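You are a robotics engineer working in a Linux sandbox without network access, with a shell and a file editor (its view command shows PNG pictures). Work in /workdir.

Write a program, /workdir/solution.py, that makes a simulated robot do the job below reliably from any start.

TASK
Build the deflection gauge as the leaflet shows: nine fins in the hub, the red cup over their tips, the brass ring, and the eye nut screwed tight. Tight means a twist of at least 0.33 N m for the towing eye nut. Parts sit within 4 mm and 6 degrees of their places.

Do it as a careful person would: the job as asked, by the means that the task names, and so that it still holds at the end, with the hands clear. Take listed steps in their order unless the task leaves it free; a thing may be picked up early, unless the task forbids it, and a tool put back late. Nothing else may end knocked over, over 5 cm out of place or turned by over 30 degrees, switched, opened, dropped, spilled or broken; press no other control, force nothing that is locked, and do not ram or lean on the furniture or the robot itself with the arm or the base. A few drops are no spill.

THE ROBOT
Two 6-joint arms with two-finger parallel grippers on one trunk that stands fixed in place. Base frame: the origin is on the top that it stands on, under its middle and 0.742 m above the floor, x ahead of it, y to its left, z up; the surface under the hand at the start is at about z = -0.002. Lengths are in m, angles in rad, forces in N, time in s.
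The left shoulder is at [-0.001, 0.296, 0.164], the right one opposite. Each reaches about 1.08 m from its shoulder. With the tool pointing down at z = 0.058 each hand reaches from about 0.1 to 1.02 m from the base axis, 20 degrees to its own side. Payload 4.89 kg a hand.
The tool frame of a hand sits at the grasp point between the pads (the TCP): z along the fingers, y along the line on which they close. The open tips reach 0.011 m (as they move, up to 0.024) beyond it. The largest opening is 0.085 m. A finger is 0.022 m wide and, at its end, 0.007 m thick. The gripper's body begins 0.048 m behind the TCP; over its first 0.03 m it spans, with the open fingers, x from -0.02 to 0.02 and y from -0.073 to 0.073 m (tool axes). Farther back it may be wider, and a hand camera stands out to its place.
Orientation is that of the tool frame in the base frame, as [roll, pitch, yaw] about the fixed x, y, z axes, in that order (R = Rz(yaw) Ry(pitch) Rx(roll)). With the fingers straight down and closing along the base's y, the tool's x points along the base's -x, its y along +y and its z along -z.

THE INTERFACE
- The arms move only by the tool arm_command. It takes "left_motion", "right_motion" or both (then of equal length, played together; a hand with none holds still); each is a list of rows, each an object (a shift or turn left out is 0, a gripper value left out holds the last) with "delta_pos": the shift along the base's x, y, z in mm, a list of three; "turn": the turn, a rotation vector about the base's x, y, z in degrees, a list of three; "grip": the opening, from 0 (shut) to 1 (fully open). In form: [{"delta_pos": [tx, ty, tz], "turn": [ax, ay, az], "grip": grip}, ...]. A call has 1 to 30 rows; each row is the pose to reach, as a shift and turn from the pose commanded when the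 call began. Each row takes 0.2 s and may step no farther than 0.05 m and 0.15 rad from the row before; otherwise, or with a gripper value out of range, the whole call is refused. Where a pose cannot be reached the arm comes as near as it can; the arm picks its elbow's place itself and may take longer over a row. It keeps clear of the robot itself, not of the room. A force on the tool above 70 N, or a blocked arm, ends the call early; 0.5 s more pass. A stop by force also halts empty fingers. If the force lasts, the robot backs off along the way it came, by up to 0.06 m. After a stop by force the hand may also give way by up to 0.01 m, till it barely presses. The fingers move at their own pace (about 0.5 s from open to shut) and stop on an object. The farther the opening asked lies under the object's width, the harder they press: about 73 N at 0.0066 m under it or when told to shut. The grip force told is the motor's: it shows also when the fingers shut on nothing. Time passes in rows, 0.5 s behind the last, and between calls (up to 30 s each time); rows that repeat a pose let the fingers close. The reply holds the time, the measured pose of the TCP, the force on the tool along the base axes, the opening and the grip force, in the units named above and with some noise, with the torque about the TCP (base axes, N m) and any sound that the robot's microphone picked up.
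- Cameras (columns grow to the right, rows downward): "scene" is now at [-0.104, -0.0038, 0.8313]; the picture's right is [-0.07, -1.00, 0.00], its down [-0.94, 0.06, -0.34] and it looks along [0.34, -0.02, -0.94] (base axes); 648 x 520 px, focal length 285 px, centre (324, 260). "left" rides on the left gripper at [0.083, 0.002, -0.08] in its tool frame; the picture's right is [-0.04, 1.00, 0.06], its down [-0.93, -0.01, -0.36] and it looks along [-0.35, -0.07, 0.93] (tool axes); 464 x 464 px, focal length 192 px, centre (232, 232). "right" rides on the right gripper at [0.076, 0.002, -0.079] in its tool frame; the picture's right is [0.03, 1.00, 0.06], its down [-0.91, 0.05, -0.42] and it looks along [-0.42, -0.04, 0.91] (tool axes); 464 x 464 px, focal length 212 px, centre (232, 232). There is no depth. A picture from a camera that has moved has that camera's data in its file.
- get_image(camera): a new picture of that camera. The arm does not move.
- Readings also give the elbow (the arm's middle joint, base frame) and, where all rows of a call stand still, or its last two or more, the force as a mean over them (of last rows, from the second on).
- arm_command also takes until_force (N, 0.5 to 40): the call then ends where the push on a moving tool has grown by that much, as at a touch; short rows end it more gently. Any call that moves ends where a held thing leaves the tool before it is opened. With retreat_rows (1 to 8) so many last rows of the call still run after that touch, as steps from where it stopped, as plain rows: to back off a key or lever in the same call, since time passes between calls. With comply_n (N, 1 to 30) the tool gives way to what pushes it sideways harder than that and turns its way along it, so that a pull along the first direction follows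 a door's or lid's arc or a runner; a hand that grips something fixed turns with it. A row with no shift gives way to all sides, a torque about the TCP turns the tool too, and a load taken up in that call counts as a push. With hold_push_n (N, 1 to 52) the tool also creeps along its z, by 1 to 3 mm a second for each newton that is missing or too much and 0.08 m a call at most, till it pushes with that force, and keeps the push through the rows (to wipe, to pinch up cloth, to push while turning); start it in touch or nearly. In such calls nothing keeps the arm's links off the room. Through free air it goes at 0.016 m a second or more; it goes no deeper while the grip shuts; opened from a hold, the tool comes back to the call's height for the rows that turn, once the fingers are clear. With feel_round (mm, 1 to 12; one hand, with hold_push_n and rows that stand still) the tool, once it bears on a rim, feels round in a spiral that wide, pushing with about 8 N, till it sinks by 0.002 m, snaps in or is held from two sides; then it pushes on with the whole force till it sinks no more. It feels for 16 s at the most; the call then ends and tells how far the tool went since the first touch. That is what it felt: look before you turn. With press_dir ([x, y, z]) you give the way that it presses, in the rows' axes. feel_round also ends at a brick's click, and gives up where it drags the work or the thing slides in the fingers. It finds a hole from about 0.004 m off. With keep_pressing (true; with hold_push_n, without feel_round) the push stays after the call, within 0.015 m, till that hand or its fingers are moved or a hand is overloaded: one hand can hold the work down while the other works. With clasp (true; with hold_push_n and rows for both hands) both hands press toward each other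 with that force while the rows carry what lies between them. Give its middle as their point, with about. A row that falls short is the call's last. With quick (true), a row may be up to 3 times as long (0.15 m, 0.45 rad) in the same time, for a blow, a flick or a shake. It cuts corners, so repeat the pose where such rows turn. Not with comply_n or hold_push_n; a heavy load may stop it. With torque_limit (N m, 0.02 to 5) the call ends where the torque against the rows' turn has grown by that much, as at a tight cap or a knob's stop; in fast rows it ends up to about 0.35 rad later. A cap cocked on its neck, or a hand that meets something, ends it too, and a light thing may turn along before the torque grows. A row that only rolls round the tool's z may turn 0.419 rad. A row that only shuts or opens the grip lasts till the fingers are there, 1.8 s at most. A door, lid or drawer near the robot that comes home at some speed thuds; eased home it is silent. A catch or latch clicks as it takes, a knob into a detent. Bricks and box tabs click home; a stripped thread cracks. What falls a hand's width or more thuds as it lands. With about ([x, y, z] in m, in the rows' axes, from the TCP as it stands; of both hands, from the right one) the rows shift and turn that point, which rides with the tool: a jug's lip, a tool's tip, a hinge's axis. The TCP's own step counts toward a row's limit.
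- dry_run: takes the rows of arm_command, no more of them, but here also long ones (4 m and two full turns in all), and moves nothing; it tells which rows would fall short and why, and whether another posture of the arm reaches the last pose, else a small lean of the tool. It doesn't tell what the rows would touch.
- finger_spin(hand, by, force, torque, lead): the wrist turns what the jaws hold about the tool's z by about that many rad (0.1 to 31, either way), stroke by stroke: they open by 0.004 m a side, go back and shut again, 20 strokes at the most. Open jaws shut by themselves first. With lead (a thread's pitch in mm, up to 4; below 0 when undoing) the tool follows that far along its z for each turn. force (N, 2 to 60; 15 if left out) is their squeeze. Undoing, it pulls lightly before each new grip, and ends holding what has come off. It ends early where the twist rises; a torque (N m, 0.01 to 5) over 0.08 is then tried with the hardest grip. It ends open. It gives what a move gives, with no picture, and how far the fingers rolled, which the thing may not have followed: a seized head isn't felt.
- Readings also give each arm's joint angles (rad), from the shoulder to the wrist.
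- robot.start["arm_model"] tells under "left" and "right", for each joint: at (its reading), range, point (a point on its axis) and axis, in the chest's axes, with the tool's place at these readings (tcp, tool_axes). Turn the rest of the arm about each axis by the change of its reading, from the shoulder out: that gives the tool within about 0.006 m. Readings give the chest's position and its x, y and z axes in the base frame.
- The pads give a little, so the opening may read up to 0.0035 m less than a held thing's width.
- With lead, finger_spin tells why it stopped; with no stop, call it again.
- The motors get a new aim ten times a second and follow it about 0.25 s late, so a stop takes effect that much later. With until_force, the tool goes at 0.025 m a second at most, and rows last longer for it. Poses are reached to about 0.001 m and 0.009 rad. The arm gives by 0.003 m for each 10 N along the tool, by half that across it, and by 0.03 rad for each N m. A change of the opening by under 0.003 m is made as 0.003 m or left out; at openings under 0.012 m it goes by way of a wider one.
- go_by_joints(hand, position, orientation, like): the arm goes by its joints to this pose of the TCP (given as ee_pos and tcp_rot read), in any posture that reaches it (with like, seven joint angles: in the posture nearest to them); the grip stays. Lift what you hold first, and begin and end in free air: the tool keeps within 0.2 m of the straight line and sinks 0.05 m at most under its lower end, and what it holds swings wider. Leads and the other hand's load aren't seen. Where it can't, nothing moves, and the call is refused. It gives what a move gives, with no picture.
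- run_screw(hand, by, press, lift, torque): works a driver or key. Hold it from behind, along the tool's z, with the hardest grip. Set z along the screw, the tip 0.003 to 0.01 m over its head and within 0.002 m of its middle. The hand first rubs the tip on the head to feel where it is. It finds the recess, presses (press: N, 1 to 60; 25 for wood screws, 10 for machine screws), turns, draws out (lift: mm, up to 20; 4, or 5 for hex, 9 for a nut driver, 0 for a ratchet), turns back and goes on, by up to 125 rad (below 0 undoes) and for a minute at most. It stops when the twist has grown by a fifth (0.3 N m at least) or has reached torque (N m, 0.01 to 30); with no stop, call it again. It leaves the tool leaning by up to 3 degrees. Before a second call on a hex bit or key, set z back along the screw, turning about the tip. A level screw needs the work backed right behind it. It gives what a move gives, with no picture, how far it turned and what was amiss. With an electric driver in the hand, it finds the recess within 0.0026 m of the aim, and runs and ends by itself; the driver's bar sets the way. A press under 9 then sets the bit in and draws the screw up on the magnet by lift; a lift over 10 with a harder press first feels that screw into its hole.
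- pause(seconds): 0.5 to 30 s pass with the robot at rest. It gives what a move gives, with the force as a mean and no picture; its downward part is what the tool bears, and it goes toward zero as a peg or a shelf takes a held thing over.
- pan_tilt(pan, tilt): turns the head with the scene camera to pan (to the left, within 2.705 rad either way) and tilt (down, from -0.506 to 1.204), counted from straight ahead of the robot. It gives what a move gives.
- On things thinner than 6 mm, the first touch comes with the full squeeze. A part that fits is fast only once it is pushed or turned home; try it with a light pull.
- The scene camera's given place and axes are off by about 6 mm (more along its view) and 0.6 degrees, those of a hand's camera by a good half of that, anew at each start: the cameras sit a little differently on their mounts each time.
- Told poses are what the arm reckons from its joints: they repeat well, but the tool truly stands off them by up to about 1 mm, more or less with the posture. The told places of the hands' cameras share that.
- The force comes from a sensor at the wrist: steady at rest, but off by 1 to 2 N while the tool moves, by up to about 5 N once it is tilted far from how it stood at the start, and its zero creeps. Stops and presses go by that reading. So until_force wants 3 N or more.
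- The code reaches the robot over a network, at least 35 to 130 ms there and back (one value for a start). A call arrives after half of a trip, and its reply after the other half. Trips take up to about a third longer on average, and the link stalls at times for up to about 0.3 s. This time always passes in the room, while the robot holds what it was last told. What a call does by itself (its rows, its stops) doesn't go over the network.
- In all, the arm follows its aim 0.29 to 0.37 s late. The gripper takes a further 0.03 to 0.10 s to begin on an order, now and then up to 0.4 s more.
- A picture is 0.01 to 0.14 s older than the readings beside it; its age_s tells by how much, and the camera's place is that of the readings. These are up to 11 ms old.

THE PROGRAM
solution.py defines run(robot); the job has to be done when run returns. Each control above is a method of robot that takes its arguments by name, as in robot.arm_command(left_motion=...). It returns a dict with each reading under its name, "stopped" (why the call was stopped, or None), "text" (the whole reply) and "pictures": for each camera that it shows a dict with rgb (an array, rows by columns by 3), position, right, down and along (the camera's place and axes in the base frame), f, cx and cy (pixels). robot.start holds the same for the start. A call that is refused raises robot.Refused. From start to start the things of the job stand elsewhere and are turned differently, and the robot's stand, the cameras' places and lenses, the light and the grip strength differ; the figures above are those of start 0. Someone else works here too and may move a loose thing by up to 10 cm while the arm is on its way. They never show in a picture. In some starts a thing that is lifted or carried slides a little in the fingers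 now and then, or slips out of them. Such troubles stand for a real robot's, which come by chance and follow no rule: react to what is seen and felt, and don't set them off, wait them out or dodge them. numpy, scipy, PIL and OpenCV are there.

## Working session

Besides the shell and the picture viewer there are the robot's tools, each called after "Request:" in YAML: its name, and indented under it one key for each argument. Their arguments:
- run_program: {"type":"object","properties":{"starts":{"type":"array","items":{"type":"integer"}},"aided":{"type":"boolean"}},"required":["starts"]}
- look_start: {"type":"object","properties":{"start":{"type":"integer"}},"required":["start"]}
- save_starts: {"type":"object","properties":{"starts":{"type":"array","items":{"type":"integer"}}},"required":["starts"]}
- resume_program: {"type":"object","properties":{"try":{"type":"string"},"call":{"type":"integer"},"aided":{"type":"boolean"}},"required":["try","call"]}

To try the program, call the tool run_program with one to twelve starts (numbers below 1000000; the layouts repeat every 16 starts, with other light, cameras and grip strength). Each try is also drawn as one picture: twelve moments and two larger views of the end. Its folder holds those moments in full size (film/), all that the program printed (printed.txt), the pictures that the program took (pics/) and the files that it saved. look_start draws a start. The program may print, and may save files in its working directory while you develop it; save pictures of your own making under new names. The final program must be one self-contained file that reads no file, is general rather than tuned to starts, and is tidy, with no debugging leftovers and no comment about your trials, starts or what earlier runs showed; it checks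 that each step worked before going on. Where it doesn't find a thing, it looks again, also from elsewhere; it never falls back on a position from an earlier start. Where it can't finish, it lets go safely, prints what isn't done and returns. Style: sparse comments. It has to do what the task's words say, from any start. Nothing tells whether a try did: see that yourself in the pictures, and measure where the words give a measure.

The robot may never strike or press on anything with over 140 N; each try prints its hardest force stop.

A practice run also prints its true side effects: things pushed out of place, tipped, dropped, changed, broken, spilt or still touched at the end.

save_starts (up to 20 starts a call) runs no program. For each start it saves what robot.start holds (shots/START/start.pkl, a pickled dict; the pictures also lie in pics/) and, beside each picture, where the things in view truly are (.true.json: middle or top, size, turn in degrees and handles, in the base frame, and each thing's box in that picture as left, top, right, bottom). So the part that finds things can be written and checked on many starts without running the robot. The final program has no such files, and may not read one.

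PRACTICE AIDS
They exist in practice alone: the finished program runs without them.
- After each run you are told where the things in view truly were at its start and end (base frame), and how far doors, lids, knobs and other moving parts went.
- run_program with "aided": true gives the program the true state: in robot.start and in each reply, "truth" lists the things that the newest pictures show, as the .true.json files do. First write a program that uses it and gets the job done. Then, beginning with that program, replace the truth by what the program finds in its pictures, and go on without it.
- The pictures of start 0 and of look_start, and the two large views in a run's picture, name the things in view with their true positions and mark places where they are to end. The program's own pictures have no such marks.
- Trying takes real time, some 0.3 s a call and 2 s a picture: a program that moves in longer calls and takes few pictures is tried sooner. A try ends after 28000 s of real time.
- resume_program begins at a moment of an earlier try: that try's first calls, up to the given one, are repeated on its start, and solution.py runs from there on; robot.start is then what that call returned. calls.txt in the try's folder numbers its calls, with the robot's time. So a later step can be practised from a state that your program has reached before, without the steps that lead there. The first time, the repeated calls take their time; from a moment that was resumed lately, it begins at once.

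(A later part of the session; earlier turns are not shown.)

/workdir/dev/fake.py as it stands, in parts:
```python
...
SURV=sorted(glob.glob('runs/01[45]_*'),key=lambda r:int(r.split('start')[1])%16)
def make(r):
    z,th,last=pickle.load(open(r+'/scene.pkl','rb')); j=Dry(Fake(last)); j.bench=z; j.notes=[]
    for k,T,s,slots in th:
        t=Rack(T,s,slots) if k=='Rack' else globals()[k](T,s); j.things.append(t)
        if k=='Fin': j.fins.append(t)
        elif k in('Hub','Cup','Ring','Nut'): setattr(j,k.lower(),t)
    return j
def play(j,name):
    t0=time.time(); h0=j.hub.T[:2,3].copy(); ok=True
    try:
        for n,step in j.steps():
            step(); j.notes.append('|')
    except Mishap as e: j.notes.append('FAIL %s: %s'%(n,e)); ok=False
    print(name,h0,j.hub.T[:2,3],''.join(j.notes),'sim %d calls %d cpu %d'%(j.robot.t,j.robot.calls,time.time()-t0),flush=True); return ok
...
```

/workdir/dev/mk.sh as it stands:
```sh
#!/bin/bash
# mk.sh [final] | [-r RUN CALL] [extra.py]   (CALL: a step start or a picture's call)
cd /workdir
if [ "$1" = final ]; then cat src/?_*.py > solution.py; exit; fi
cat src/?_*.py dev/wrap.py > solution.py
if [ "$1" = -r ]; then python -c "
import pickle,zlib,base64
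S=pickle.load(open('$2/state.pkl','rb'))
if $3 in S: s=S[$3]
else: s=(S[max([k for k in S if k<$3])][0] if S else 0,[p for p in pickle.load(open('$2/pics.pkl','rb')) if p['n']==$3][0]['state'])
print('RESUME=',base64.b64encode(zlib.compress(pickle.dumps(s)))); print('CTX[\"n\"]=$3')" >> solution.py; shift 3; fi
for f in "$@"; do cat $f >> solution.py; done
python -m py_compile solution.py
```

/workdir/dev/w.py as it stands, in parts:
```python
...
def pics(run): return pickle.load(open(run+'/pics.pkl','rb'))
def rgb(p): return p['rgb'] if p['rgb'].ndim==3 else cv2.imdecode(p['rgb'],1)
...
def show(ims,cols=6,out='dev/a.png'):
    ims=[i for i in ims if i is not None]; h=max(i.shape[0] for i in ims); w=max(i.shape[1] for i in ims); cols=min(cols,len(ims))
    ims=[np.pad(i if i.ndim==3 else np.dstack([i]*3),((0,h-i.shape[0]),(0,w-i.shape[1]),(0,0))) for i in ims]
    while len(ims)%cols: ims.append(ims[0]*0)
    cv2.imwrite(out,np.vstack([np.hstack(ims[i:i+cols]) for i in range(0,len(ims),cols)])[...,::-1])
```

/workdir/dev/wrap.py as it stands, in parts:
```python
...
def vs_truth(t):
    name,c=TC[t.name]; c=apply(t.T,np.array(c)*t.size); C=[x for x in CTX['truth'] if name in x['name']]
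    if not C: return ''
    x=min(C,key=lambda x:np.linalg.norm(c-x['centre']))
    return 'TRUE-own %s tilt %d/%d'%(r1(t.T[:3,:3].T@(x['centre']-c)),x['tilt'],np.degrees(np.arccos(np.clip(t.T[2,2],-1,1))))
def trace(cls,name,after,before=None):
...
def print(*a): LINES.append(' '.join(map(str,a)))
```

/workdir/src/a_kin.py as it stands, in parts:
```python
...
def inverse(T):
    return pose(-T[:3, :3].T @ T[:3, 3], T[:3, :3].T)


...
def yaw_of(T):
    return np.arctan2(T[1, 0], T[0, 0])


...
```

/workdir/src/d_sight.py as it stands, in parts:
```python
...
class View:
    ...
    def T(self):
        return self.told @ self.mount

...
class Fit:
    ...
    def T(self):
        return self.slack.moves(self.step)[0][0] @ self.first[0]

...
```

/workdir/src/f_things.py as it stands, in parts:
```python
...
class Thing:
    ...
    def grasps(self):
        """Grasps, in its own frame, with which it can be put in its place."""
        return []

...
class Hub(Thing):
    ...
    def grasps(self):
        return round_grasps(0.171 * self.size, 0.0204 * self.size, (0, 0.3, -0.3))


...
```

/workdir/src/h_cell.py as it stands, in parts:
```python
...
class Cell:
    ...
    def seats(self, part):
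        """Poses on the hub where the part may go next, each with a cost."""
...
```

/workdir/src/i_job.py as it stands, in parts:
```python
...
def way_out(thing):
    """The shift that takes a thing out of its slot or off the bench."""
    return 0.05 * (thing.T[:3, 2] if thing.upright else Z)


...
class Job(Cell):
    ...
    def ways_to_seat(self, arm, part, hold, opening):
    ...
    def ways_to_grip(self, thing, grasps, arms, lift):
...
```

```bash
cd /workdir && export OMP_NUM_THREADS=1 OPENBLAS_NUM_THREADS=1; cat dev/why.py; cat > dev/t.py <<'E'
__name__='x'
exec(open('dev/fake.py').read())
j=make([r for r in SURV if r.endswith('t13')][0]); play(j,'13')
fin=[f for f in j.fins if f.seat is None][0]; print(fin.T[:3,3],yaw_of(fin.T),fin.T[:3,2],[np.degrees(yaw_of(j.hub.T@s)) for _,s in j.seats(fin)])
for c,a,t,g in j.ways_to_grip(fin,fin.grasps(),j.arms.values(),way_out(fin)):
    print(round(c,2),a.hand,round(g.cost,2),g.T[:3,2],g.T[:3,0],[round(x[0],2) for x in j.ways_to_seat(a,fin,inverse(g.T),g.opening)])
print([(a.hand,round(g.cost,2),[round(x[0],2) for x in j.ways_to_seat(a,fin,inverse(g.T),g.opening)]) for a in j.arms.values() for g in fin.grasps()])
print([(t.name,t.T[:2,3]) for t in j.things if t.seat is None])
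E
python dev/t.py | sed 's/np.float64//g'
```

```text
exec(open('dev/fake.py').read().replace("__main__","x"))
def names(j,skip): return ['bench','wall','wall']+['%s%d.%d'%(t.name,i,k) for i,t in enumerate(j.things) if t not in skip for k in range(len(t.body))]
def why(j,a,f,P,op):
    sp=a.space(op,[f],alone=True); q=sp.straight(P)
    if q is None: return 'noIK'
    ro,rb=sp.gaps(q); i=np.unravel_index(ro.argmin(),(len(P),3,len(sp.room))); k=rb.argmin()%rb.shape[1]
    return '%.1f room %.0f p%d sec%d %s; robot %.0f sec%d #%d swing %d'%(tightness(sp,P),ro.min()*1000,i[0],i[1],names(j,[f])[i[2]],rb.min()*1000,k//9,k%9,a.can_swing(q[0,0]))
def explain(j,f,G):
    print('  part',f.centre,round(np.degrees(yaw_of(f.T))),f.T[:3,2],[a.joints[0] for a in j.arms.values()])
    for g in G: print('   %.1f'%g.cost,' || '.join(why(j,a,f,way_in(f.T@g.T),g.opening) for a in j.arms.values()))
13 [0.214 0.123] [0.2  0.11] L|L|L0.2|R0.2|R|L0.2|L0.2|L0.2|L0.2|FAIL fin 9: no hand can get at the fin sim 239 calls 107 cpu 7
[0.056 0.077 0.003] 2.8990050851585005 [-0.003  0.002  1.   ] [(-152.18384765224272)]
1.94 left 1.1 [ 0.296  0.    -0.955] [0.955 0.    0.296] []
2.13 right 1.1 [ 0.296  0.    -0.955] [0.955 0.    0.296] []
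2.79 left 0.8 [ 0.149  0.    -0.989] [0.989 0.    0.149] []
2.99 right 0.8 [ 0.149  0.    -0.989] [0.989 0.    0.149] []
3.57 left 2.67 [ 0.296 -0.    -0.955] [-0.955  0.    -0.296] []
3.67 right 2.67 [ 0.296 -0.    -0.955] [-0.955  0.    -0.296] []
4.42 left 2.37 [ 0.149 -0.    -0.989] [-0.989  0.    -0.149] []
4.54 right 2.37 [ 0.149 -0.    -0.989] [-0.989  0.    -0.149] []
[('left', 0.0, [(1.27)]), ('left', 1.57, [(1.3)]), ('left', 0.2, [(0.98)]), ('left', 1.77, [(1.0)]), ('left', 0.7, [(1.5)]), ('left', 2.27, [(1.01)]), ('left', 1.3, []), ('left', 2.87, []), ('left', 0.5, [(0.9)]), ('left', 2.07, [(0.93)]), ('left', 0.8, []), ('left', 2.37, []), ('left', 1.1, []), ('left', 2.67, []), ('right', 0.0, [(1.41)]), ('right', 1.57, [(1.39)]), ('right', 0.2, [(1.11)]), ('right', 1.77, [(1.1)]), ('right', 0.7, [(1.63)]), ('right', 2.27, [(1.24)]), ('right', 1.3, []), ('right', 2.87, []), ('right', 0.5, [(1.02)]), ('right', 2.07, [(1.01)]), ('right', 0.8, []), ('right', 2.37, []), ('right', 1.1, []), ('right', 2.67, [])]
[('hub', array([0.2 , 0.11])), ('leaflet', array([-0.181, -0.002])), ('rack', array([ 0.208, -0.161])), ('rack', array([0.056, 0.137])), ('fin', array([0.056, 0.077])), ('red cup', array([ 0.164, -0.036])), ('brass ring', array([0.18 , 0.285])), ('eye nut', array([0.295, 0.205]))]
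```

```bash
cd /workdir && dev/mk.sh
```

```text
(no output)
```

Request:
run_program:
  starts: [0,1,3,4,7,13]
  aided: true

```text
start 0: the program ran to its end; ended at 892 s after 439 calls; force stops 0; side effects: mandrel fin is still touched; mandrel eye is still touched; picture: runs/020_start0/film.png
truly, at the start (base frame, m): gauge hub and shaft middle [0.189, 0.033, 0.104], turned -23.0 degrees; gauge fin middle [0.247, 0.32, 0.086], turned 0.0 degrees; gauge fin middle [0.247, 0.277, 0.086], turned 0.0 degrees; gauge fin middle [0.247, 0.233, 0.086], turned 0.0 degrees; gauge fin middle [0.247, 0.19, 0.086], turned 3.0 degrees; gauge fin middle [0.247, 0.146, 0.086], turned 0.0 degrees; gauge fin middle [0.289, -0.121, 0.086], turned 5.0 degrees; gauge fin middle [0.293, -0.164, 0.086], turned 5.0 degrees; gauge fin middle [0.297, -0.208, 0.086], turned 5.0 degrees; gauge fin middle [0.301, -0.251, 0.086], turned 5.0 degrees; red fin cup middle [0.03, 0.274, 0.014], turned 112.0 degrees; towing eye nut middle [0.306, -0.37, 0.008], turned 132.0 degrees; leaflet middle [0.476, -0.035, 0.127], turned -85.0 degrees; duct tape middle [0.637, -0.437, 0.021], turned 59.0 degrees; lid middle [0.669, -0.814, 0.146], turned -69.0 degrees; penetrating oil can middle [0.669, -0.814, 0.076], turned -69.0 degrees
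truly, at the end (base frame, m): gauge hub and shaft middle [0.185, 0.036, 0.104], turned -30.0 degrees; gauge fin middle [0.143, 0.022, 0.086], turned -161.0 degrees; gauge fin middle [0.192, -0.008, 0.086], turned -81.0 degrees; gauge fin middle [0.162, -0.002, 0.086], turned -121.0 degrees; gauge fin middle [0.195, 0.08, 0.086], turned 80.0 degrees; gauge fin middle [0.22, 0.064, 0.086], turned 42.0 degrees; gauge fin middle [0.164, 0.076, 0.086], turned 119.0 degrees; gauge fin middle [0.144, 0.053, 0.086], turned 159.0 degrees; gauge fin middle [0.229, 0.034, 0.086], turned -1.0 degrees; gauge fin middle [0.219, 0.006, 0.086], turned -41.0 degrees; red fin cup middle [0.186, 0.035, 0.172], turned 79.0 degrees; brass thrust ring middle [0.186, 0.036, 0.192], turned 53.0 degrees; towing eye nut middle [0.185, 0.036, 0.228], turned -63.0 degrees; wooden fin holder middle [0.232, 0.233, 0.015], turned -90.0 degrees; leaflet middle [0.476, -0.035, 0.127], turned -85.0 degrees; wooden fin holder middle [0.279, -0.186, 0.015], turned -85.0 degrees
Trying again: the eye nut binds above its seat.
Trying again: the eye nut binds above its seat.
Trying again: the eye nut binds above its seat.
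Trying again: the eye nut binds above its seat.
Trying again: the eye nut binds above its seat.                                                                      ~~~~~~~~~~~^^^^^^
  File "solution.py", line 1839, in attempt
    return step()
  File "solution.py", line 1790, in screw_nut
    raise Mishap("the eye nut binds above its seat")
<run_path>.Mishap: the eye nut binds above its seat

start 1: the program ran to its end; ended at 872 s after 402 calls; force stops 0; side effects: mandrel fin is still touched; mandrel eye is still touched; picture: runs/020_start1/film.png
truly, at the start (base frame, m): gauge hub and shaft middle [0.158, 0.007, 0.104], turned 157.0 degrees; gauge fin middle [0.186, 0.372, 0.086], turned 5.0 degrees; gauge fin middle [0.19, 0.328, 0.086], turned 5.0 degrees; gauge fin middle [0.195, 0.283, 0.086], turned 5.0 degrees; gauge fin middle [0.199, 0.239, 0.086], turned 5.0 degrees; gauge fin middle [0.203, 0.195, 0.086], turned 5.0 degrees; gauge fin middle [0.176, -0.123, 0.086], turned 15.0 degrees; gauge fin middle [0.188, -0.166, 0.086], turned 15.0 degrees; gauge fin middle [0.199, -0.21, 0.086], turned 15.0 degrees; gauge fin middle [0.21, -0.253, 0.086], turned 15.0 degrees; red fin cup middle [0.03, 0.221, 0.012], turned -69.0 degrees; brass thrust ring middle [0.043, -0.23, 0.001], turned 119.0 degrees; towing eye nut middle [0.249, -0.312, 0.006], turned -153.0 degrees; duct tape middle [0.535, -0.386, 0.02], turned -65.0 degrees; leaflet middle [0.412, -0.036, 0.12], turned -87.0 degrees; wooden fin holder middle [0.178, -0.192, 0.013], turned -75.0 degrees
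truly, at the end (base frame, m): gauge hub and shaft middle [0.193, 0.014, 0.104], turned 149.0 degrees; gauge fin middle [0.184, -0.032, 0.086], turned -101.0 degrees; gauge fin middle [0.215, -0.026, 0.086], turned -59.0 degrees; gauge fin middle [0.157, -0.015, 0.086], turned -141.0 degrees; gauge fin middle [0.186, 0.059, 0.086], turned 98.0 degrees; gauge fin middle [0.217, 0.052, 0.086], turned 59.0 degrees; gauge fin middle [0.236, -0.003, 0.086], turned -22.0 degrees; gauge fin middle [0.237, 0.027, 0.086], turned 18.0 degrees; gauge fin middle [0.158, 0.044, 0.086], turned 139.0 degrees; gauge fin middle [0.148, 0.014, 0.086], turned 179.0 degrees; red fin cup middle [0.193, 0.013, 0.173], turned -97.0 degrees; brass thrust ring middle [0.193, 0.013, 0.194], turned 137.0 degrees; towing eye nut middle [0.193, 0.014, 0.231], turned 107.0 degrees; leaflet middle [0.412, -0.036, 0.12], turned -87.0 degrees; wooden fin holder middle [0.178, -0.192, 0.013], turned -75.0 degrees; wooden fin holder middle [0.179, 0.282, 0.013], turned -85.0 degrees
Trying again: the eye nut binds above its seat.
Trying again: the eye nut binds above its seat.
Trying again: the eye nut binds above its seat.
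Trying again: the eye nut binds above its seat.
Trying again: the eye nut binds above its seat.                                                                      ~~~~~~~~~~~^^^^^^
  File "solution.py", line 1839, in attempt
    return step()
  File "solution.py", line 1790, in screw_nut
    raise Mishap("the eye nut binds above its seat")
<run_path>.Mishap: the eye nut binds above its seat

start 3: the program ran to its end; ended at 949 s after 454 calls; force stops 0; side effects: mandrel fin is still touched; mandrel eye is still touched; picture: runs/020_start3/film.png
truly, at the start (base frame, m): gauge hub and shaft middle [0.148, 0.101, 0.094], turned 149.0 degrees; gauge fin middle [0.171, -0.162, 0.076], turned 167.0 degrees; gauge fin middle [0.181, -0.121, 0.076], turned 167.0 degrees; gauge fin middle [0.19, -0.08, 0.076], turned 167.0 degrees; gauge fin middle [0.2, -0.039, 0.076], turned 167.0 degrees; gauge fin middle [0.21, 0.002, 0.076], turned 164.0 degrees; gauge fin middle [0.204, 0.183, 0.076], turned 167.0 degrees; gauge fin middle [0.214, 0.224, 0.076], turned 167.0 degrees; gauge fin middle [0.223, 0.265, 0.076], turned 167.0 degrees; gauge fin middle [0.232, 0.306, 0.076], turned 167.0 degrees; red fin cup middle [0.015, 0.255, 0.006], turned -177.0 degrees; brass thrust ring middle [0.11, -0.229, -0.004], turned 70.0 degrees; towing eye nut middle [0.276, -0.224, 0.001], turned -34.0 degrees; leaflet middle [0.435, 0.053, 0.12], turned -93.0 degrees; enamel mug middle [0.579, 0.449, 0.029], turned -94.0 degrees; wooden fin holder middle [0.205, -0.083, 0.007], turned 77.0 degrees
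truly, at the end (base frame, m): gauge hub and shaft middle [0.146, 0.103, 0.094], turned 141.0 degrees; gauge fin middle [0.174, 0.136, 0.076], turned 51.0 degrees; gauge fin middle [0.146, 0.146, 0.076], turned 91.0 degrees; gauge fin middle [0.119, 0.136, 0.076], turned 131.0 degrees; gauge fin middle [0.189, 0.112, 0.076], turned 14.0 degrees; gauge fin middle [0.132, 0.062, 0.076], turned -109.0 degrees; gauge fin middle [0.161, 0.062, 0.076], turned -69.0 degrees; gauge fin middle [0.185, 0.082, 0.076], turned -28.0 degrees; gauge fin middle [0.104, 0.11, 0.076], turned 171.0 degrees; gauge fin middle [0.109, 0.081, 0.076], turned -149.0 degrees; red fin cup middle [0.147, 0.102, 0.159], turned 142.0 degrees; brass thrust ring middle [0.147, 0.102, 0.179], turned 76.0 degrees; towing eye nut middle [0.146, 0.103, 0.213], turned 112.0 degrees; wooden fin holder middle [0.233, 0.241, 0.007], turned 77.0 degrees; wooden fin holder middle [0.205, -0.083, 0.007], turned 77.0 degrees; leaflet middle [0.435, 0.053, 0.12], turned -93.0 degrees
Trying again: the red cup slipped out of the fingers.
Trying again: the eye nut slipped out of the fingers.
Trying again: the eye nut binds above its seat.
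Trying again: the eye nut binds above its seat.
Trying again: the eye nut binds above its seat.
Trying again: the eye nut binds above its seat.                                                                      ~~~~~~~~~~~^^^^^^
  File "solution.py", line 1839, in attempt
    return step()
  File "solution.py", line 1790, in screw_nut
    raise Mishap("the eye nut binds above its seat")
<run_path>.Mishap: the eye nut binds above its seat

start 4: the program ran to its end; ended at 544 s after 295 calls; force stops 0; side effects: none; picture: runs/020_start4/film.png
truly, at the start (base frame, m): gauge hub and shaft middle [0.13, 0.126, 0.088], turned 2.0 degrees; gauge fin middle [0.183, -0.15, 0.072], turned -140.0 degrees; gauge fin middle [0.158, -0.12, 0.072], turned -140.0 degrees; gauge fin middle [0.133, -0.091, 0.072], turned -140.0 degrees; gauge fin middle [0.107, -0.061, 0.072], turned -140.0 degrees; gauge fin middle [0.082, -0.032, 0.072], turned -140.0 degrees; gauge fin middle [0.202, 0.248, 0.072], turned 177.0 degrees; gauge fin middle [0.205, 0.286, 0.072], turned 177.0 degrees; gauge fin middle [0.207, 0.325, 0.072], turned 177.0 degrees; gauge fin middle [0.209, 0.364, 0.072], turned 177.0 degrees; red fin cup middle [0.092, 0.293, 0.007], turned -133.0 degrees; brass thrust ring middle [0.268, -0.088, -0.002], turned 0.0 degrees; towing eye nut middle [0.062, -0.241, 0.003], turned -142.0 degrees; leaflet middle [0.458, 0.065, 0.134], turned -96.0 degrees; wooden fin holder middle [0.22, 0.305, 0.008], turned 87.0 degrees; wooden fin holder middle [0.143, -0.082, 0.008], turned 130.0 degrees
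truly, at the end (base frame, m): gauge hub and shaft middle [0.131, 0.127, 0.088], turned 3.0 degrees; gauge fin middle [0.091, 0.118, 0.072], turned -167.0 degrees; gauge fin middle [0.095, 0.145, 0.072], turned 153.0 degrees; gauge fin middle [0.107, 0.095, 0.072], turned -126.0 degrees; gauge fin middle [0.157, 0.098, 0.072], turned -47.0 degrees; gauge fin middle [0.072, -0.031, 0.072], turned -139.0 degrees; gauge fin middle [0.115, 0.163, 0.072], turned 113.0 degrees; gauge fin middle [0.246, 0.273, 0.072], turned 152.0 degrees; gauge fin middle [0.133, 0.087, 0.072], turned -86.0 degrees; gauge fin middle [0.277, 0.344, 0.072], turned 152.0 degrees; red fin cup middle [0.092, 0.293, 0.007], turned -133.0 degrees; brass thrust ring middle [0.268, -0.088, -0.002], turned 0.0 degrees; towing eye nut middle [0.062, -0.241, 0.003], turned -142.0 degrees; wooden fin holder middle [0.143, -0.082, 0.008], turned 130.0 degrees; duct tape middle [0.449, -0.425, 0.019], turned -147.0 degrees
Trying again: the fin slipped out of the fingers.
Trying again: the fin is no longer where it was.
Trying again: the fin slipped out of the fingers.
Trying again: no hand can get at the fin.
Trying again: no hand can get at the fin.
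Trying again: no hand can get at the fin. rm.load in parts), None) or self.pick_up(parts)
                                                                                  ~~~~~~~~~~~~^^^^^^^
  File "solution.py", line 1636, in pick_up
    raise Mishap(f"no hand can get at the {parts[0].name}")
<run_path>.Mishap: no hand can get at the fin

start 7: the program ran to its end; ended at 567 s after 281 calls; force stops 0; side effects: none; picture: runs/020_start7/film.png
truly, at the start (base frame, m): gauge hub and shaft middle [0.091, 0.19, 0.103], turned 115.0 degrees; gauge fin middle [0.237, 0.521, 0.084], turned -14.0 degrees; gauge fin middle [0.226, 0.477, 0.084], turned -14.0 degrees; gauge fin middle [0.215, 0.433, 0.084], turned -14.0 degrees; gauge fin middle [0.205, 0.39, 0.084], turned -14.0 degrees; gauge fin middle [0.194, 0.346, 0.084], turned -14.0 degrees; gauge fin middle [0.154, 0.0, 0.084], turned -2.0 degrees; gauge fin middle [0.152, -0.044, 0.084], turned -2.0 degrees; gauge fin middle [0.15, -0.089, 0.084], turned -2.0 degrees; gauge fin middle [0.148, -0.134, 0.084], turned -2.0 degrees; red fin cup middle [0.037, 0.297, 0.01], turned 89.0 degrees; brass thrust ring middle [-0.004, -0.137, -0.001], turned -33.0 degrees; towing eye nut middle [0.295, -0.047, 0.004], turned 103.0 degrees; duct tape middle [0.552, -0.25, 0.017], turned -121.0 degrees; wooden fin holder middle [0.2, 0.437, 0.011], turned -104.0 degrees; lid middle [0.597, -0.666, 0.138], turned -70.0 degrees
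truly, at the end (base frame, m): gauge hub and shaft middle [0.15, 0.11, 0.103], turned 115.0 degrees; gauge fin middle [0.118, 0.077, 0.084], turned -134.0 degrees; gauge fin middle [0.156, 0.545, 0.084], turned 18.0 degrees; gauge fin middle [0.146, 0.065, 0.084], turned -95.0 degrees; gauge fin middle [0.112, 0.136, 0.084], turned 145.0 degrees; gauge fin middle [0.169, 0.151, 0.084], turned 65.0 degrees; gauge fin middle [0.195, 0.099, 0.084], turned -14.0 degrees; gauge fin middle [0.192, 0.13, 0.084], turned 26.0 degrees; gauge fin middle [0.138, 0.155, 0.084], turned 105.0 degrees; gauge fin middle [0.105, 0.106, 0.084], turned -174.0 degrees; red fin cup middle [0.037, 0.297, 0.01], turned 89.0 degrees; brass thrust ring middle [-0.004, -0.137, -0.001], turned -33.0 degrees; towing eye nut middle [0.295, -0.047, 0.004], turned 103.0 degrees; wooden fin holder middle [0.158, 0.491, 0.011], turned -72.0 degrees; leaflet middle [0.433, 0.23, 0.123], turned -91.0 degrees; wooden fin holder middle [0.135, -0.066, 0.011], turned -92.0 degrees
Trying again: the fin slipped out of the fingers.
Trying again: no hand can get at the fin.
Trying again: no hand can get at the fin.
Trying again: no hand can get at the fin.
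Trying again: no hand can get at the fin. rm.load in parts), None) or self.pick_up(parts)
                                                                                  ~~~~~~~~~~~~^^^^^^^
  File "solution.py", line 1636, in pick_up
    raise Mishap(f"no hand can get at the {parts[0].name}")
<run_path>.Mishap: no hand can get at the fin

start 13: the program ran to its end; ended at 444 s after 204 calls; force stops 0; side effects: none; picture: runs/020_start13/film.png
truly, at the start (base frame, m): gauge hub and shaft middle [0.214, 0.124, 0.091], turned -102.0 degrees; gauge fin middle [0.256, -0.231, 0.075], turned -131.0 degrees; gauge fin middle [0.227, -0.197, 0.075], turned -131.0 degrees; gauge fin middle [0.198, -0.179, 0.075], turned -132.0 degrees; gauge fin middle [0.173, -0.147, 0.075], turned -131.0 degrees; gauge fin middle [0.139, -0.117, 0.075], turned -131.0 degrees; gauge fin middle [0.029, 0.085, 0.075], turned 166.0 degrees; gauge fin middle [0.038, 0.123, 0.075], turned 166.0 degrees; gauge fin middle [0.047, 0.161, 0.075], turned 166.0 degrees; gauge fin middle [0.056, 0.199, 0.075], turned 166.0 degrees; red fin cup middle [0.164, -0.035, 0.01], turned 22.0 degrees; brass thrust ring middle [0.179, 0.286, 0.001], turned 159.0 degrees; towing eye nut middle [0.319, 0.195, 0.005], turned 67.0 degrees
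truly, at the end (base frame, m): gauge hub and shaft middle [0.201, 0.111, 0.091], turned -102.0 degrees; gauge fin middle [0.176, 0.142, 0.075], turned 127.0 degrees; gauge fin middle [0.227, 0.14, 0.075], turned 47.0 degrees; gauge fin middle [0.166, 0.092, 0.075], turned -152.0 degrees; gauge fin middle [0.24, 0.116, 0.075], turned 8.0 degrees; gauge fin middle [0.186, 0.074, 0.075], turned -112.0 degrees; gauge fin middle [0.028, 0.084, 0.075], turned 166.0 degrees; gauge fin middle [0.161, 0.119, 0.075], turned 168.0 degrees; gauge fin middle [0.213, 0.073, 0.075], turned -73.0 degrees; gauge fin middle [0.234, 0.09, 0.075], turned -32.0 degrees; red fin cup middle [0.164, -0.035, 0.01], turned 22.0 degrees; brass thrust ring middle [0.179, 0.286, 0.001], turned 159.0 degrees; towing eye nut middle [0.319, 0.195, 0.005], turned 67.0 degrees; wooden fin holder middle [0.056, 0.138, 0.011], turned 76.0 degrees; wooden fin holder middle [0.208, -0.16, 0.011], turned 139.0 degrees
Trying again: no hand can get at the fin.
Trying again: no hand can get at the fin.
Trying again: no hand can get at the fin.
Trying again: no hand can get at the fin.
Trying again: no hand can get at the fin. rm.load in parts), None) or self.pick_up(parts)
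                                                                                  ~~~~~~~~~~~~^^^^^^^
  File "solution.py", line 1636, in pick_up
    raise Mishap(f"no hand can get at the {parts[0].name}")
<run_path>.Mishap: no hand can get at the fin
```

```bash
cd /workdir && L(){ sed 's/  */ /g; s/TRUE-own/TO/' | cut -c1-${1:-170}; }; awk '/STEP the eye nut/{f=1} f' runs/020_start0/log.txt | L | head -48; echo; grep -n -B8 -A14 "slipped" runs/020_start4/log.txt | L | head -70
```

```text
 335 601.1 STEP the eye nut cpu 46
 340 611.4 sight eye nut True worth 0.69 pic 63 score 0.54 n 105 [-0.2 0. -0.4] [ 3.5 -0. -0.8] TO [-0.7 0.4 2.1] tilt 103/102
 343 617.5 take left eye nut True cost -0.20 [ 0.3102 -0.3657 0.0074] w 28.8/28.8 F [-1. 1.1 0.7] 72.9
 349 626.8 slid pic 64 score 0.56 n 81 [-2. -0. 0.8] [-0. 0.6 -0. ] TO [-0.9 -0.4 1.8] tilt 70/70
 349 626.8 hold left by left [-2. 0. 0.8] [0. 0.6 0. ] TO [ 0.8 -0.4 1.1] tilt 70/69
 355 641.8 sight eye nut True worth 0.57 pic 65 score 0.69 n 61 [ 1.5 -0.7 0.1] [-0.1 -0.7 -0. ] TO [-0.3 0.4 0.9] tilt 70/70
 358 648.1 take right eye nut True cost 0.00 [ 0.2369 -0.1706 0.1225] w 10.3/10.2 F [ 0.6 2.9 -1.7] 73.1
 369 671.4 sight hub True worth 0.55 pic 66 score 0.61 n 33 [0. 0.3 0.1] [0. 0. 0.1] TO [ 0.3 -0.8 -0.6] tilt 0/0
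 369 671.4 slid pic 66 score 0.66 n 51 [-0. -0.8 0.2] [ 0.2 -0. -0. ] TO [-0.5 0.2 0.5] tilt 0/0
 369 671.4 trim right pic 66 score 0.64 n 51 [-0. -0.5 -0.1] [-0. -0. -0.] TO [-0.5 0.7 0.6] tilt 0/0
 371 676.2 lower 9.9 stop True F [ 0.1 -2.8 0.7] M [26.9 1. -2.1]
 372 682.0 roll 2.75 True h 9.3 F [-3.9 -4.3 3.5] M [ 0.03 -0.08 0.03] w 10.3
 373 687.9 roll 2.75 True h 8.3 F [0.6 3.6 5.5] M [-0.37 0.09 0.04] w 10.3
 379 699.8 sight hub True worth 0.46 pic 67 score 0.42 n 76 [-1. -1.2 0.2] [ 0. 0. -0.4] TO [ 0.3 0.5 -0.8] tilt 0/0
 382 706.0 take left fin True cost 0.00 [0.217 0.0633 0.0917] w 5.3/5.0 F [ 0.9 0.8 -1.1] 70.0
 386 723.9 roll 3.14 True h 11.0 F [ 0. -4.3 0.4] M [-0.02 0.03 0.04] w 9.9
 390 741.6 roll 3.14 True h 10.0 F [-0.2 -4.4 0.3] M [0.05 0.03 0.04] w 9.9
 394 759.1 roll 3.14 True h 9.7 F [-0.2 -4.3 0.6] M [-0.02 0.05 0.02] w 9.9
 398 776.5 roll 3.14 True h 8.5 F [ 0. -0.5 0. ] M [0.01 0.04 0. ] w 9.9
 402 793.8 roll 3.14 True h 7.5 F [ 0.2 -4.2 0. ] M [0.04 0.01 0.01] w 9.9
 406 811.2 roll 3.14 True h 6.9 F [-0.6 -4.5 0.3] M [ 0.03 -0.06 0.04] w 9.9
 410 828.7 roll 3.14 True h 5.6 F [-0.5 -0.2 0.2] M [-0.01 0. -0.02] w 9.9
 414 845.7 roll 3.14 True h 5.3 F [-0.3 -0.2 0.3] M [-0.06 0.02 0.02] w 9.9
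 418 856.1 NOTE stopped in row 18 (right hand): the torque grew by the amount asked; the commanded pose is now the measured one
 418 860.3 roll 3.14 False h 4.2 F [-0.7 -0.1 0. ] M [ 0.02 -0.05 -0.13] w 9.9
 422 872.2 roll 0.05 True h 4.2 F [-0.4 0.6 -0.3] M [-0.1 -0.05 0.2 ] w 9.9
 423 873.4 roll 0.05 True h 4.1 F [-0.2 0.8 0.2] M [-0.06 -0.06 0.26] w 9.9
 424 874.7 roll 0.05 True h 4.1 F [-1. 0.4 0.7] M [-0.12 -0.01 0.37] w 9.9
 425 876.0 roll 0.05 True h 3.9 F [-0.6 0.5 -0.2] M [0.12 0.08 0.37] w 9.9
 426 877.2 roll 0.05 True h 3.9 F [-3.9 1.4 0.5] M [-0.03 -0.02 0.48] w 9.9
 427 878.5 roll 0.05 True h 3.9 F [-4.1 3.3 0.6] M [ 0.04 -0.04 0.69] w 9.9
Trying again: the eye nut binds above its seat.
 428 878.5 NOTE stopped in row 3 (right hand): the torque grew by the amount asked; the commanded pose is now the measured one
 428 879.5 roll 3.14 False h 3.9 F [-0.7 -0.1 0.4] M [ 0.02 -0.07 -0.48] w 9.9
 429 880.8 roll 0.05 True h 3.9 F [-0.2 1. 0.6] M [-0.07 -0.04 0.41] w 9.9
 430 882.0 roll 0.05 True h 4.0 F [-0.1 0.6 0.3] M [-0.04 0.04 0.87] w 10.3
Trying again: the eye nut binds above its seat.
 431 882.0 NOTE stopped in row 2 (right hand): the torque grew by the amount asked; the commanded pose is now the measured one
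 431 882.9 roll 3.14 False h 4.0 F [ 0.4 -1.6 0.4] M [-0.01 -0.01 -0.53] w 9.9
 432 884.2 roll 0.05 True h 4.0 F [ 0.1 -0.8 0. ] M [0. 0.04 0.45] w 9.9
 433 885.5 roll 0.05 True h 4.0 F [-1. 1. -0.3] M [0.08 0.14 0.9 ] w 10.3
Trying again: the eye nut binds above its seat.
 434 885.5 NOTE stopped in row 2 (right hand): the torque grew by the amount asked; the commanded pose is now the measured one
 434 886.4 roll 3.14 False h 4.0 F [-0.5 0.7 -0.2] M [-0.03 0.07 -0.12] w 9.9
 435 887.6 roll 0.05 True h 3.8 F [0.3 0.6 0.2] M [-0.06 0.04 0.72] w 9.9
Trying again: the eye nut binds above its seat.
 436 887.6 NOTE stopped in row 2 (right hand): the torque grew by the amount asked; the commanded pose is now the measured one
 436 888.5 roll 3.14 False h 3.8 F [-1.1 -0.6 0.1] M [ 0.04 -0.11 -0.12] w 9.9

10- 46 106.6 slid pic 15 score 0.60 n 47 [-1.4 -0.3 0.2] [-0. 0.7 -0. ] TO [-0.2 -1.1 -0. ] tilt 0/0
11- 46 106.6 trim right pic 15 score 0.58 n 46 [-0.1 -0.3 0. ] [-0. 0. -0.] TO [-0.1 -0.8 -0. ] tilt 0/0
12- 48 114.4 lower 0.3 stop True F [ 0.5 -0.2 1. ] M [ 2. -3. -1.]
13- 51 118.3 sight fin True worth 0.73 pic 16 score 0.65 n 70 [-0.1 0.1 0. ] [-0.1 -0.1 0.3] TO [ 0. -0.8 -0.1] tilt 0/0
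14- 51 118.3 STEP fin 2 cpu 27
15- 54 122.8 sight fin True worth 0.65 pic 17 score 0.64 n 73 [ 0.2 -0.1 0. ] [0.1 0. 0.1] TO [-0.7 0.4 -0.1] tilt 0/0
16- 57 129.0 take right fin True cost 0.20 [0.206 0.2857 0.0765] w 4.5/4.4 F [-0.6 0.5 -0.1] 39.8
17- 58 129.0 NOTE stopped in row 8 (right hand): the held thing left the tool; the commanded pose is now the measured one
18:Trying again: the fin slipped out of the fingers.
19- 63 136.0 look right [0.1389 0.3339 0.2586]
20- 66 141.9 look right [0.3345 0.1979 0.2162]
21- 69 144.8 look right [0.1595 0.138 0.217 ]
22- 69 144.8 find fin True worth 0.53 [0.2056 0.2861 0.0769] pic 20 TO [ 4.9 -2.5 -0.5] tilt 7/0
23- 72 149.0 look right [0.1707 0.1766 0.2162]
24- 76 156.4 look right [0.2663 0.283 0.2466]
25- 76 156.4 find fin True worth 0.41 [ 0.1316 0.2856 -0.004 ] pic 22 TO [-68.4 76. 14.7] tilt 7/89
26- 83 176.2 sight fin True worth 0.71 pic 23 score 0.68 n 75 [-0.2 0.1 0. ] [-0.2 -0.1 0.1] TO [ 0. -0.1 0.4] tilt 0/0
27- 86 182.2 take left fin True cost 0.20 [ 0.1592 -0.1187 0.076 ] w 4.5/4.4 F [0.2 0.4 0.9] 39.6
28- 93 194.2 sight hub True worth 0.73 pic 24 score 0.77 n 116 [ 1.2 -0.3 -0.3] [0. 0. 0.6] TO [-1. -0.3 0.2] tilt 0/0
29- 93 194.2 slid pic 24 score 0.71 n 47 [ 3.4 -0.3 0.2] [-0. -1.5 -0. ] TO [0.4 0.1 0.3] tilt 0/0
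30- 99 209.7 look right [0.217 0.247 0.1754]
31- 99 209.7 slid pic 25 score 0.54 n 73 [-1.7 -0.1 0.7] [ 0. 0.7 -0. ] TO [0.5 0.1 0.2] tilt 0/0
32- 99 209.7 hold left by right [-1.7 0. 0.7] [0. 0.7 0. ] TO [ 1.3 0.1 -0.1] tilt 0/0
--
99- 244 451.8 look right [0.1353 0.2163 0.2151]
100- 244 451.8 find fin True worth 0.40 [ 0.3497 0.1859 -0.0039] pic 53 TO [-168.8 -75.9 33.4] tilt 9/89
101- 247 457.8 look right [0.2582 0.2564 0.1331]
102- 251 464.0 look right [0.3694 0.1289 0.1648]
103- 251 464.0 find fin True worth 0.77 [ 0.3883 0.146 -0.0039] pic 55 TO [-157.4 -75.9 114.7] tilt 6/89
104- 258 481.0 sight fin True worth 0.69 pic 56 score 0.72 n 86 [0.4 0. 0.3] [-0.7 -0.2 -0.7] TO [ 0.1 0. -0.1] tilt 0/0
105- 261 487.2 take right fin True cost 0.00 [ 0.0831 -0.0311 0.0766] w 53.8/53.3 F [ 0.7 -0.7 -1.1] 42.6
106- 262 487.2 NOTE stopped in row 6 (right hand): the held thing left the tool; the commanded pose is now the measured one
107:Trying again: the fin slipped out of the fingers.
108- 269 496.9 look right [ 0.3548 -0.1978 0.212 ]
109- 273 501.3 look right [ 0.2565 -0.0219 0.258 ]
110- 276 505.1 look right [ 0.0739 -0.1004 0.217 ]
111- 276 505.1 find fin False worth 0.33 [ 0.2276 -0.0998 0.1777] pic 59 TO [ 20.6 -178.4 -83.9] tilt 9/47
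112- 279 510.3 look right [ 0.1045 -0.1207 0.2169]
113- 282 515.0 look right [ 0.2852 -0.0421 0.2589]
114- 282 515.0 find fin False worth 0.39 [ 0.2276 -0.0998 0.1777] pic 61 TO [ 20.6 -178.4 -83.9] tilt 9/47
115- 285 522.0 look right [ 0.1571 -0.0313 0.2164]
116- 289 529.6 look right [ 0.0594 -0.1988 0.2583]
117- 289 529.6 find fin True worth 0.40 [ 0.0772 -0.2912 -0.0041] pic 63 TO [ 2.4 76.1 264.6] tilt 9/89
118- 292 537.9 look right [ 0.126 -0.2491 0.164 ]
119- 295 543.5 look right [-0.0147 -0.221 0.1337]
120- 295 543.5 find fin True worth 0.48 [ 0.0841 -0.3486 -0.0039] pic 65 TO [-319.3 75.9 17.7] tilt 9/89
121-Trying again: no hand can get at the fin.
```

```bash
cd /workdir && L(){ sed 's/  */ /g; s/TRUE-own/TO/' | cut -c1-${1:-150}; }; for s in 3 7; do echo == $s; grep -v "look " runs/020_start$s/log.txt | grep -B2 -A4 "slipped\|no longer" | L; done;  echo == 4; grep -v "look " runs/020_start4/log.txt | grep -B3 -A1 "no longer" | L; echo; for s in 0 1 3 4 7 13; do echo == $s; grep "  hold" runs/020_start$s/log.txt | L | cut -d' ' -f2,5-; done
```

```text
== 3
 256 490.2 take right red cup True cost 0.00 [0.0156 0.2546 0.0054] w 33.9/34.2 F [ 1.5 -0.6 2.5] 54.9
 257 490.2 NOTE stopped in row 8 (right hand): the held thing left the tool; the commanded pose is now the measured one
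Trying again: the red cup slipped out of the fingers.
 269 505.3 find red cup True worth 0.97 [-0.0069 0.2681 0.0053] pic 52 TO [-0.1 -0.1 -0.5] tilt 0/0
 276 515.7 find red cup True worth 0.98 [-0.007 0.2682 0.005 ] pic 54 TO [ 0. -0.2 -0.3] tilt 0/0
 280 521.2 sight red cup True worth 0.99 pic 55 score 0.70 n 148 [-0.2 -0. 0.2] [ 0. 0. -0.] TO [ 0.2 -0.1 -0.5] tilt 0/0
 283 527.4 take right red cup True cost 0.00 [-0.0065 0.268 0.0052] w 33.9/34.2 F [ 0.3 -1. 0.8] 54.4
--
 322 602.4 take left eye nut True cost -0.20 [ 0.2725 -0.2298 0.0006] w 27.9/27.8 F [0. 0.6 1. ] 54.6
 323 602.4 NOTE stopped in row 8 (left hand): the held thing left the tool; the commanded pose is now the measured one
Trying again: the eye nut slipped out of the fingers.
 335 622.2 find eye nut True worth 0.49 [ 0.2882 -0.2096 0.0001] pic 64 TO [-0.6 0.4 1.2] tilt 103/102
 341 630.3 find eye nut True worth 0.63 [ 0.2887 -0.21 -0. ] pic 66 
 347 638.2 sight eye nut True worth 0.59 pic 67 score 0.49 n 101 [-0. -0.3 -0.3] [ 0.7 0. -0.2] 
 350 644.2 take left eye nut True cost 0.00 [ 0.2892 -0.21 0. ] w 27.9/27.8 F [-0.2 0.6 1.8] 54.1
== 7
 260 534.9 take left fin True cost 2.27 [0.2244 0.4785 0.0895] w 5.3/5.2 F [0. 0.3 0. ] 34.0
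 261 534.9 NOTE stopped in row 8 (left hand): the held thing left the tool; the commanded pose is now the measured one
Trying again: the fin slipped out of the fingers.
 274 554.0 find fin True worth 0.54 [ 0.3697 0.3664 -0.0038] pic 52 TO [-221.9 -89.8 178.8] tilt 6/89
 281 566.4 find fin True worth 0.43 [ 0.3701 0.3364 -0.0038] pic 54 TO [-177.6 -87.8 -203.4] tilt 0/89
Trying again: no hand can get at the fin.
Trying again: no hand can get at the fin.
== 4
 207 395.8 sight fin True worth 0.75 pic 43 score 0.68 n 73 [-0.1 0.2 0.1] [ 0. -0.1 0.5] TO [0.7 0.2 0.3] tilt 0/0
 207 395.8 STEP fin 7 cpu 42
 212 402.3 sight fin False worth 0.29 pic 44 score 0.27 n 70 [0.9 0.8 0.2] [-2.5 0.7 3.8] TO [ 1.4 13.8 0.4] tilt 6/0
Trying again: the fin is no longer where it was.
 225 417.6 find fin True worth 0.48 [ 0.0834 0.3481 -0.0036] pic 47 TO [ 0. -75.6 -119.2] tilt 6/89

== 0
46 left by right [0.9 0. 0.7] [ 0. -0.4 0. ] TO [-0.2 0.4 -0.5] tilt 0/0
70 left by right [ 1.7 0. -2.9] [ 0. -0.6 0. ] TO [0.1 0.1 0.7] tilt 1/0
120 left by right [0.2 0. 0.1] [ 0. -0.3 0. ] TO [-0.2 0.4 0.2] tilt 0/0
153 right by left [ 1.7 0. -1.1] [ 0. -0.4 0. ] TO [-0.7 -0.1 0.9] tilt 0/0
166 right by left [ 0.5 -0. 0.2] [-0. -0.4 -0. ] TO [-1.7 0.3 0.7] tilt 0/0
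215 right by left [0.9 0. 0.9] [ 0. -0.3 0. ] TO [-0.5 0.4 -0.8] tilt 0/0
244 left by right [ 1.8 0. -1.9] [ 0. -0.9 0. ] TO [0.4 0.4 0.1] tilt 1/0
324 left by right [-0. 0. -1.8] [ 0. -0.3 0. ] TO [-0.5 -0.4 0.6] tilt 0/0
349 left by left [-2. 0. 0.8] [0. 0.6 0. ] TO [ 0.8 -0.4 1.1] tilt 70/69
== 1
82 left by right [ 2.8 0. -11.2] [ 0. -1.6 0. ] TO [0.5 0.3 0.1] tilt 2/1
143 left by right [0.3 0. 0.4] [ 0. -0.2 0. ] TO [ 0.2 -0.1 -0.1] tilt 0/0
172 left by right [1.5 0. 0.8] [ 0. -0.8 0. ] TO [-0.3 -0. -1.2] tilt 1/0
222 right by left [ 4.7 0. -9.2] [ 0. -2.3 0. ] TO [ 0.5 -0.2 0.9] tilt 3/2
295 left by right [-0.9 0.5 -0. ] [0.3 0.5 0. ] TO [ 0.7 -0.4 0.1] tilt 0/0
319 right by right [-1.2 -0.3 1.5] [-0. 0.1 -0. ] TO [-0.2 0.3 0.9] tilt 49/48
== 3
68 right by left [ 1.5 0. -0.3] [ 0. -0.4 0. ] TO [-0.9 0. 0.5] tilt 1/0
83 right by left [-0.3 -0. 0.2] [-0. 0. 0.] TO [-0.3 0.2 0.3] tilt 0/0
152 left by right [ 2.1 0. -5.8] [ 0. -1.6 0. ] TO [ 0.8 0.7 -0.5] tilt 2/1
181 right by left [ -0.8 0. -13.6] [ 0. -0.1 0. ] TO [ 0.7 -0.2 0.2] tilt 0/0
357 left by left [-0.5 0. 0.2] [0. 0.1 0. ] TO [0.6 0.4 0.6] tilt 65/64
== 4
99 left by right [-1.7 0. 0.7] [0. 0.7 0. ] TO [ 1.3 0.1 -0.1] tilt 0/0
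126 left by right [ 3.7 0. -4.8] [ 0. -1.6 0. ] TO [-0.5 -0.1 0.7] tilt 1/1
197 right by left [ 2.3 0. -2.8] [ 0. -1. 0.] TO [0.8 0.2 0.1] tilt 1/1
== 7
61 left by right [-0.8 0. 0.7] [ 0. -0.2 0. ] TO [ 0.3 0.2 -0.3] tilt 0/0
109 left by right [-6. 0. -0.3] [0. 2. 0.] TO [-0.1 -0.3 0.4] tilt 2/2
182 left by right [1. 0. 0.4] [ 0. -0.6 0. ] TO [ 0.2 -0.1 -0.6] tilt 0/0
195 left by right [0.4 0. 0.2] [-0. 0. -0.] TO [-0.3 -0.2 -0.9] tilt 0/0
227 left by right [0.6 0. 0.4] [ 0. -0.4 0. ] TO [-0.7 -0.3 -0.5] tilt 0/0
== 13
115 right by left [-1.2 0. 4.3] [0. 6. 0.] TO [0.1 0.2 0.1] tilt 6/6
```

```bash
cd /workdir && export OMP_NUM_THREADS=1 OPENBLAS_NUM_THREADS=1; cat > dev/t.py <<'E'
exec(open('dev/w.py').read())
for run in ('020_start4','020_start7'):
    P=pics('runs/'+run); last={}
    for k,p in enumerate(P):
        for t in p['truth']:
            if 'holder' in t['name']:
                key=round(t['size'][0],2); val=(t['centre'],t['yaw'])
                if key not in last or np.linalg.norm(np.subtract(last[key][0],val[0]))>.0015: print(run,k,p['n'],p['tag'],key,val); last[key]=val
P=pics('runs/020_start4'); Q=pics('runs/020_start7')
show([rgb(p) for p in (P[18],P[21],P[44],P[55],Q[49],Q[51])],3)
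E
python dev/t.py; sed -n 259,266p runs/020_start7/calls.txt
```

```text
020_start4 0 6 survey 0.19 ([0.143, -0.082, 0.008], 130.0)
020_start4 0 6 survey 0.15 ([0.22, 0.305, 0.008], 87.0)
020_start4 37 174 fin 5 0.15 ([0.219, 0.286, 0.008], 88.0)
020_start4 51 238 fin 7 0.15 ([0.219, 0.288, 0.008], 88.0)
020_start4 52 241 fin 7 0.15 ([0.232, 0.255, 0.008], 90.0)
020_start4 53 244 fin 7 0.15 ([0.212, 0.251, 0.008], 78.0)
020_start4 54 247 fin 7 0.15 ([0.264, 0.278, 0.008], 62.0)
020_start7 0 7 survey 0.17 ([0.135, -0.066, 0.011], -92.0)
020_start7 4 15 survey 0.22 ([0.2, 0.437, 0.011], -104.0)
020_start7 52 274 fin 9 0.22 ([0.158, 0.491, 0.011], -72.0)
259 533.1 s arm_command
260 534.9 s arm_command
261 536.9 s arm_command
262 537.0 s dry_run
263 539.2 s arm_command
264 539.3 s dry_run
265 540.6 s arm_command
266 540.9 s dry_run
```

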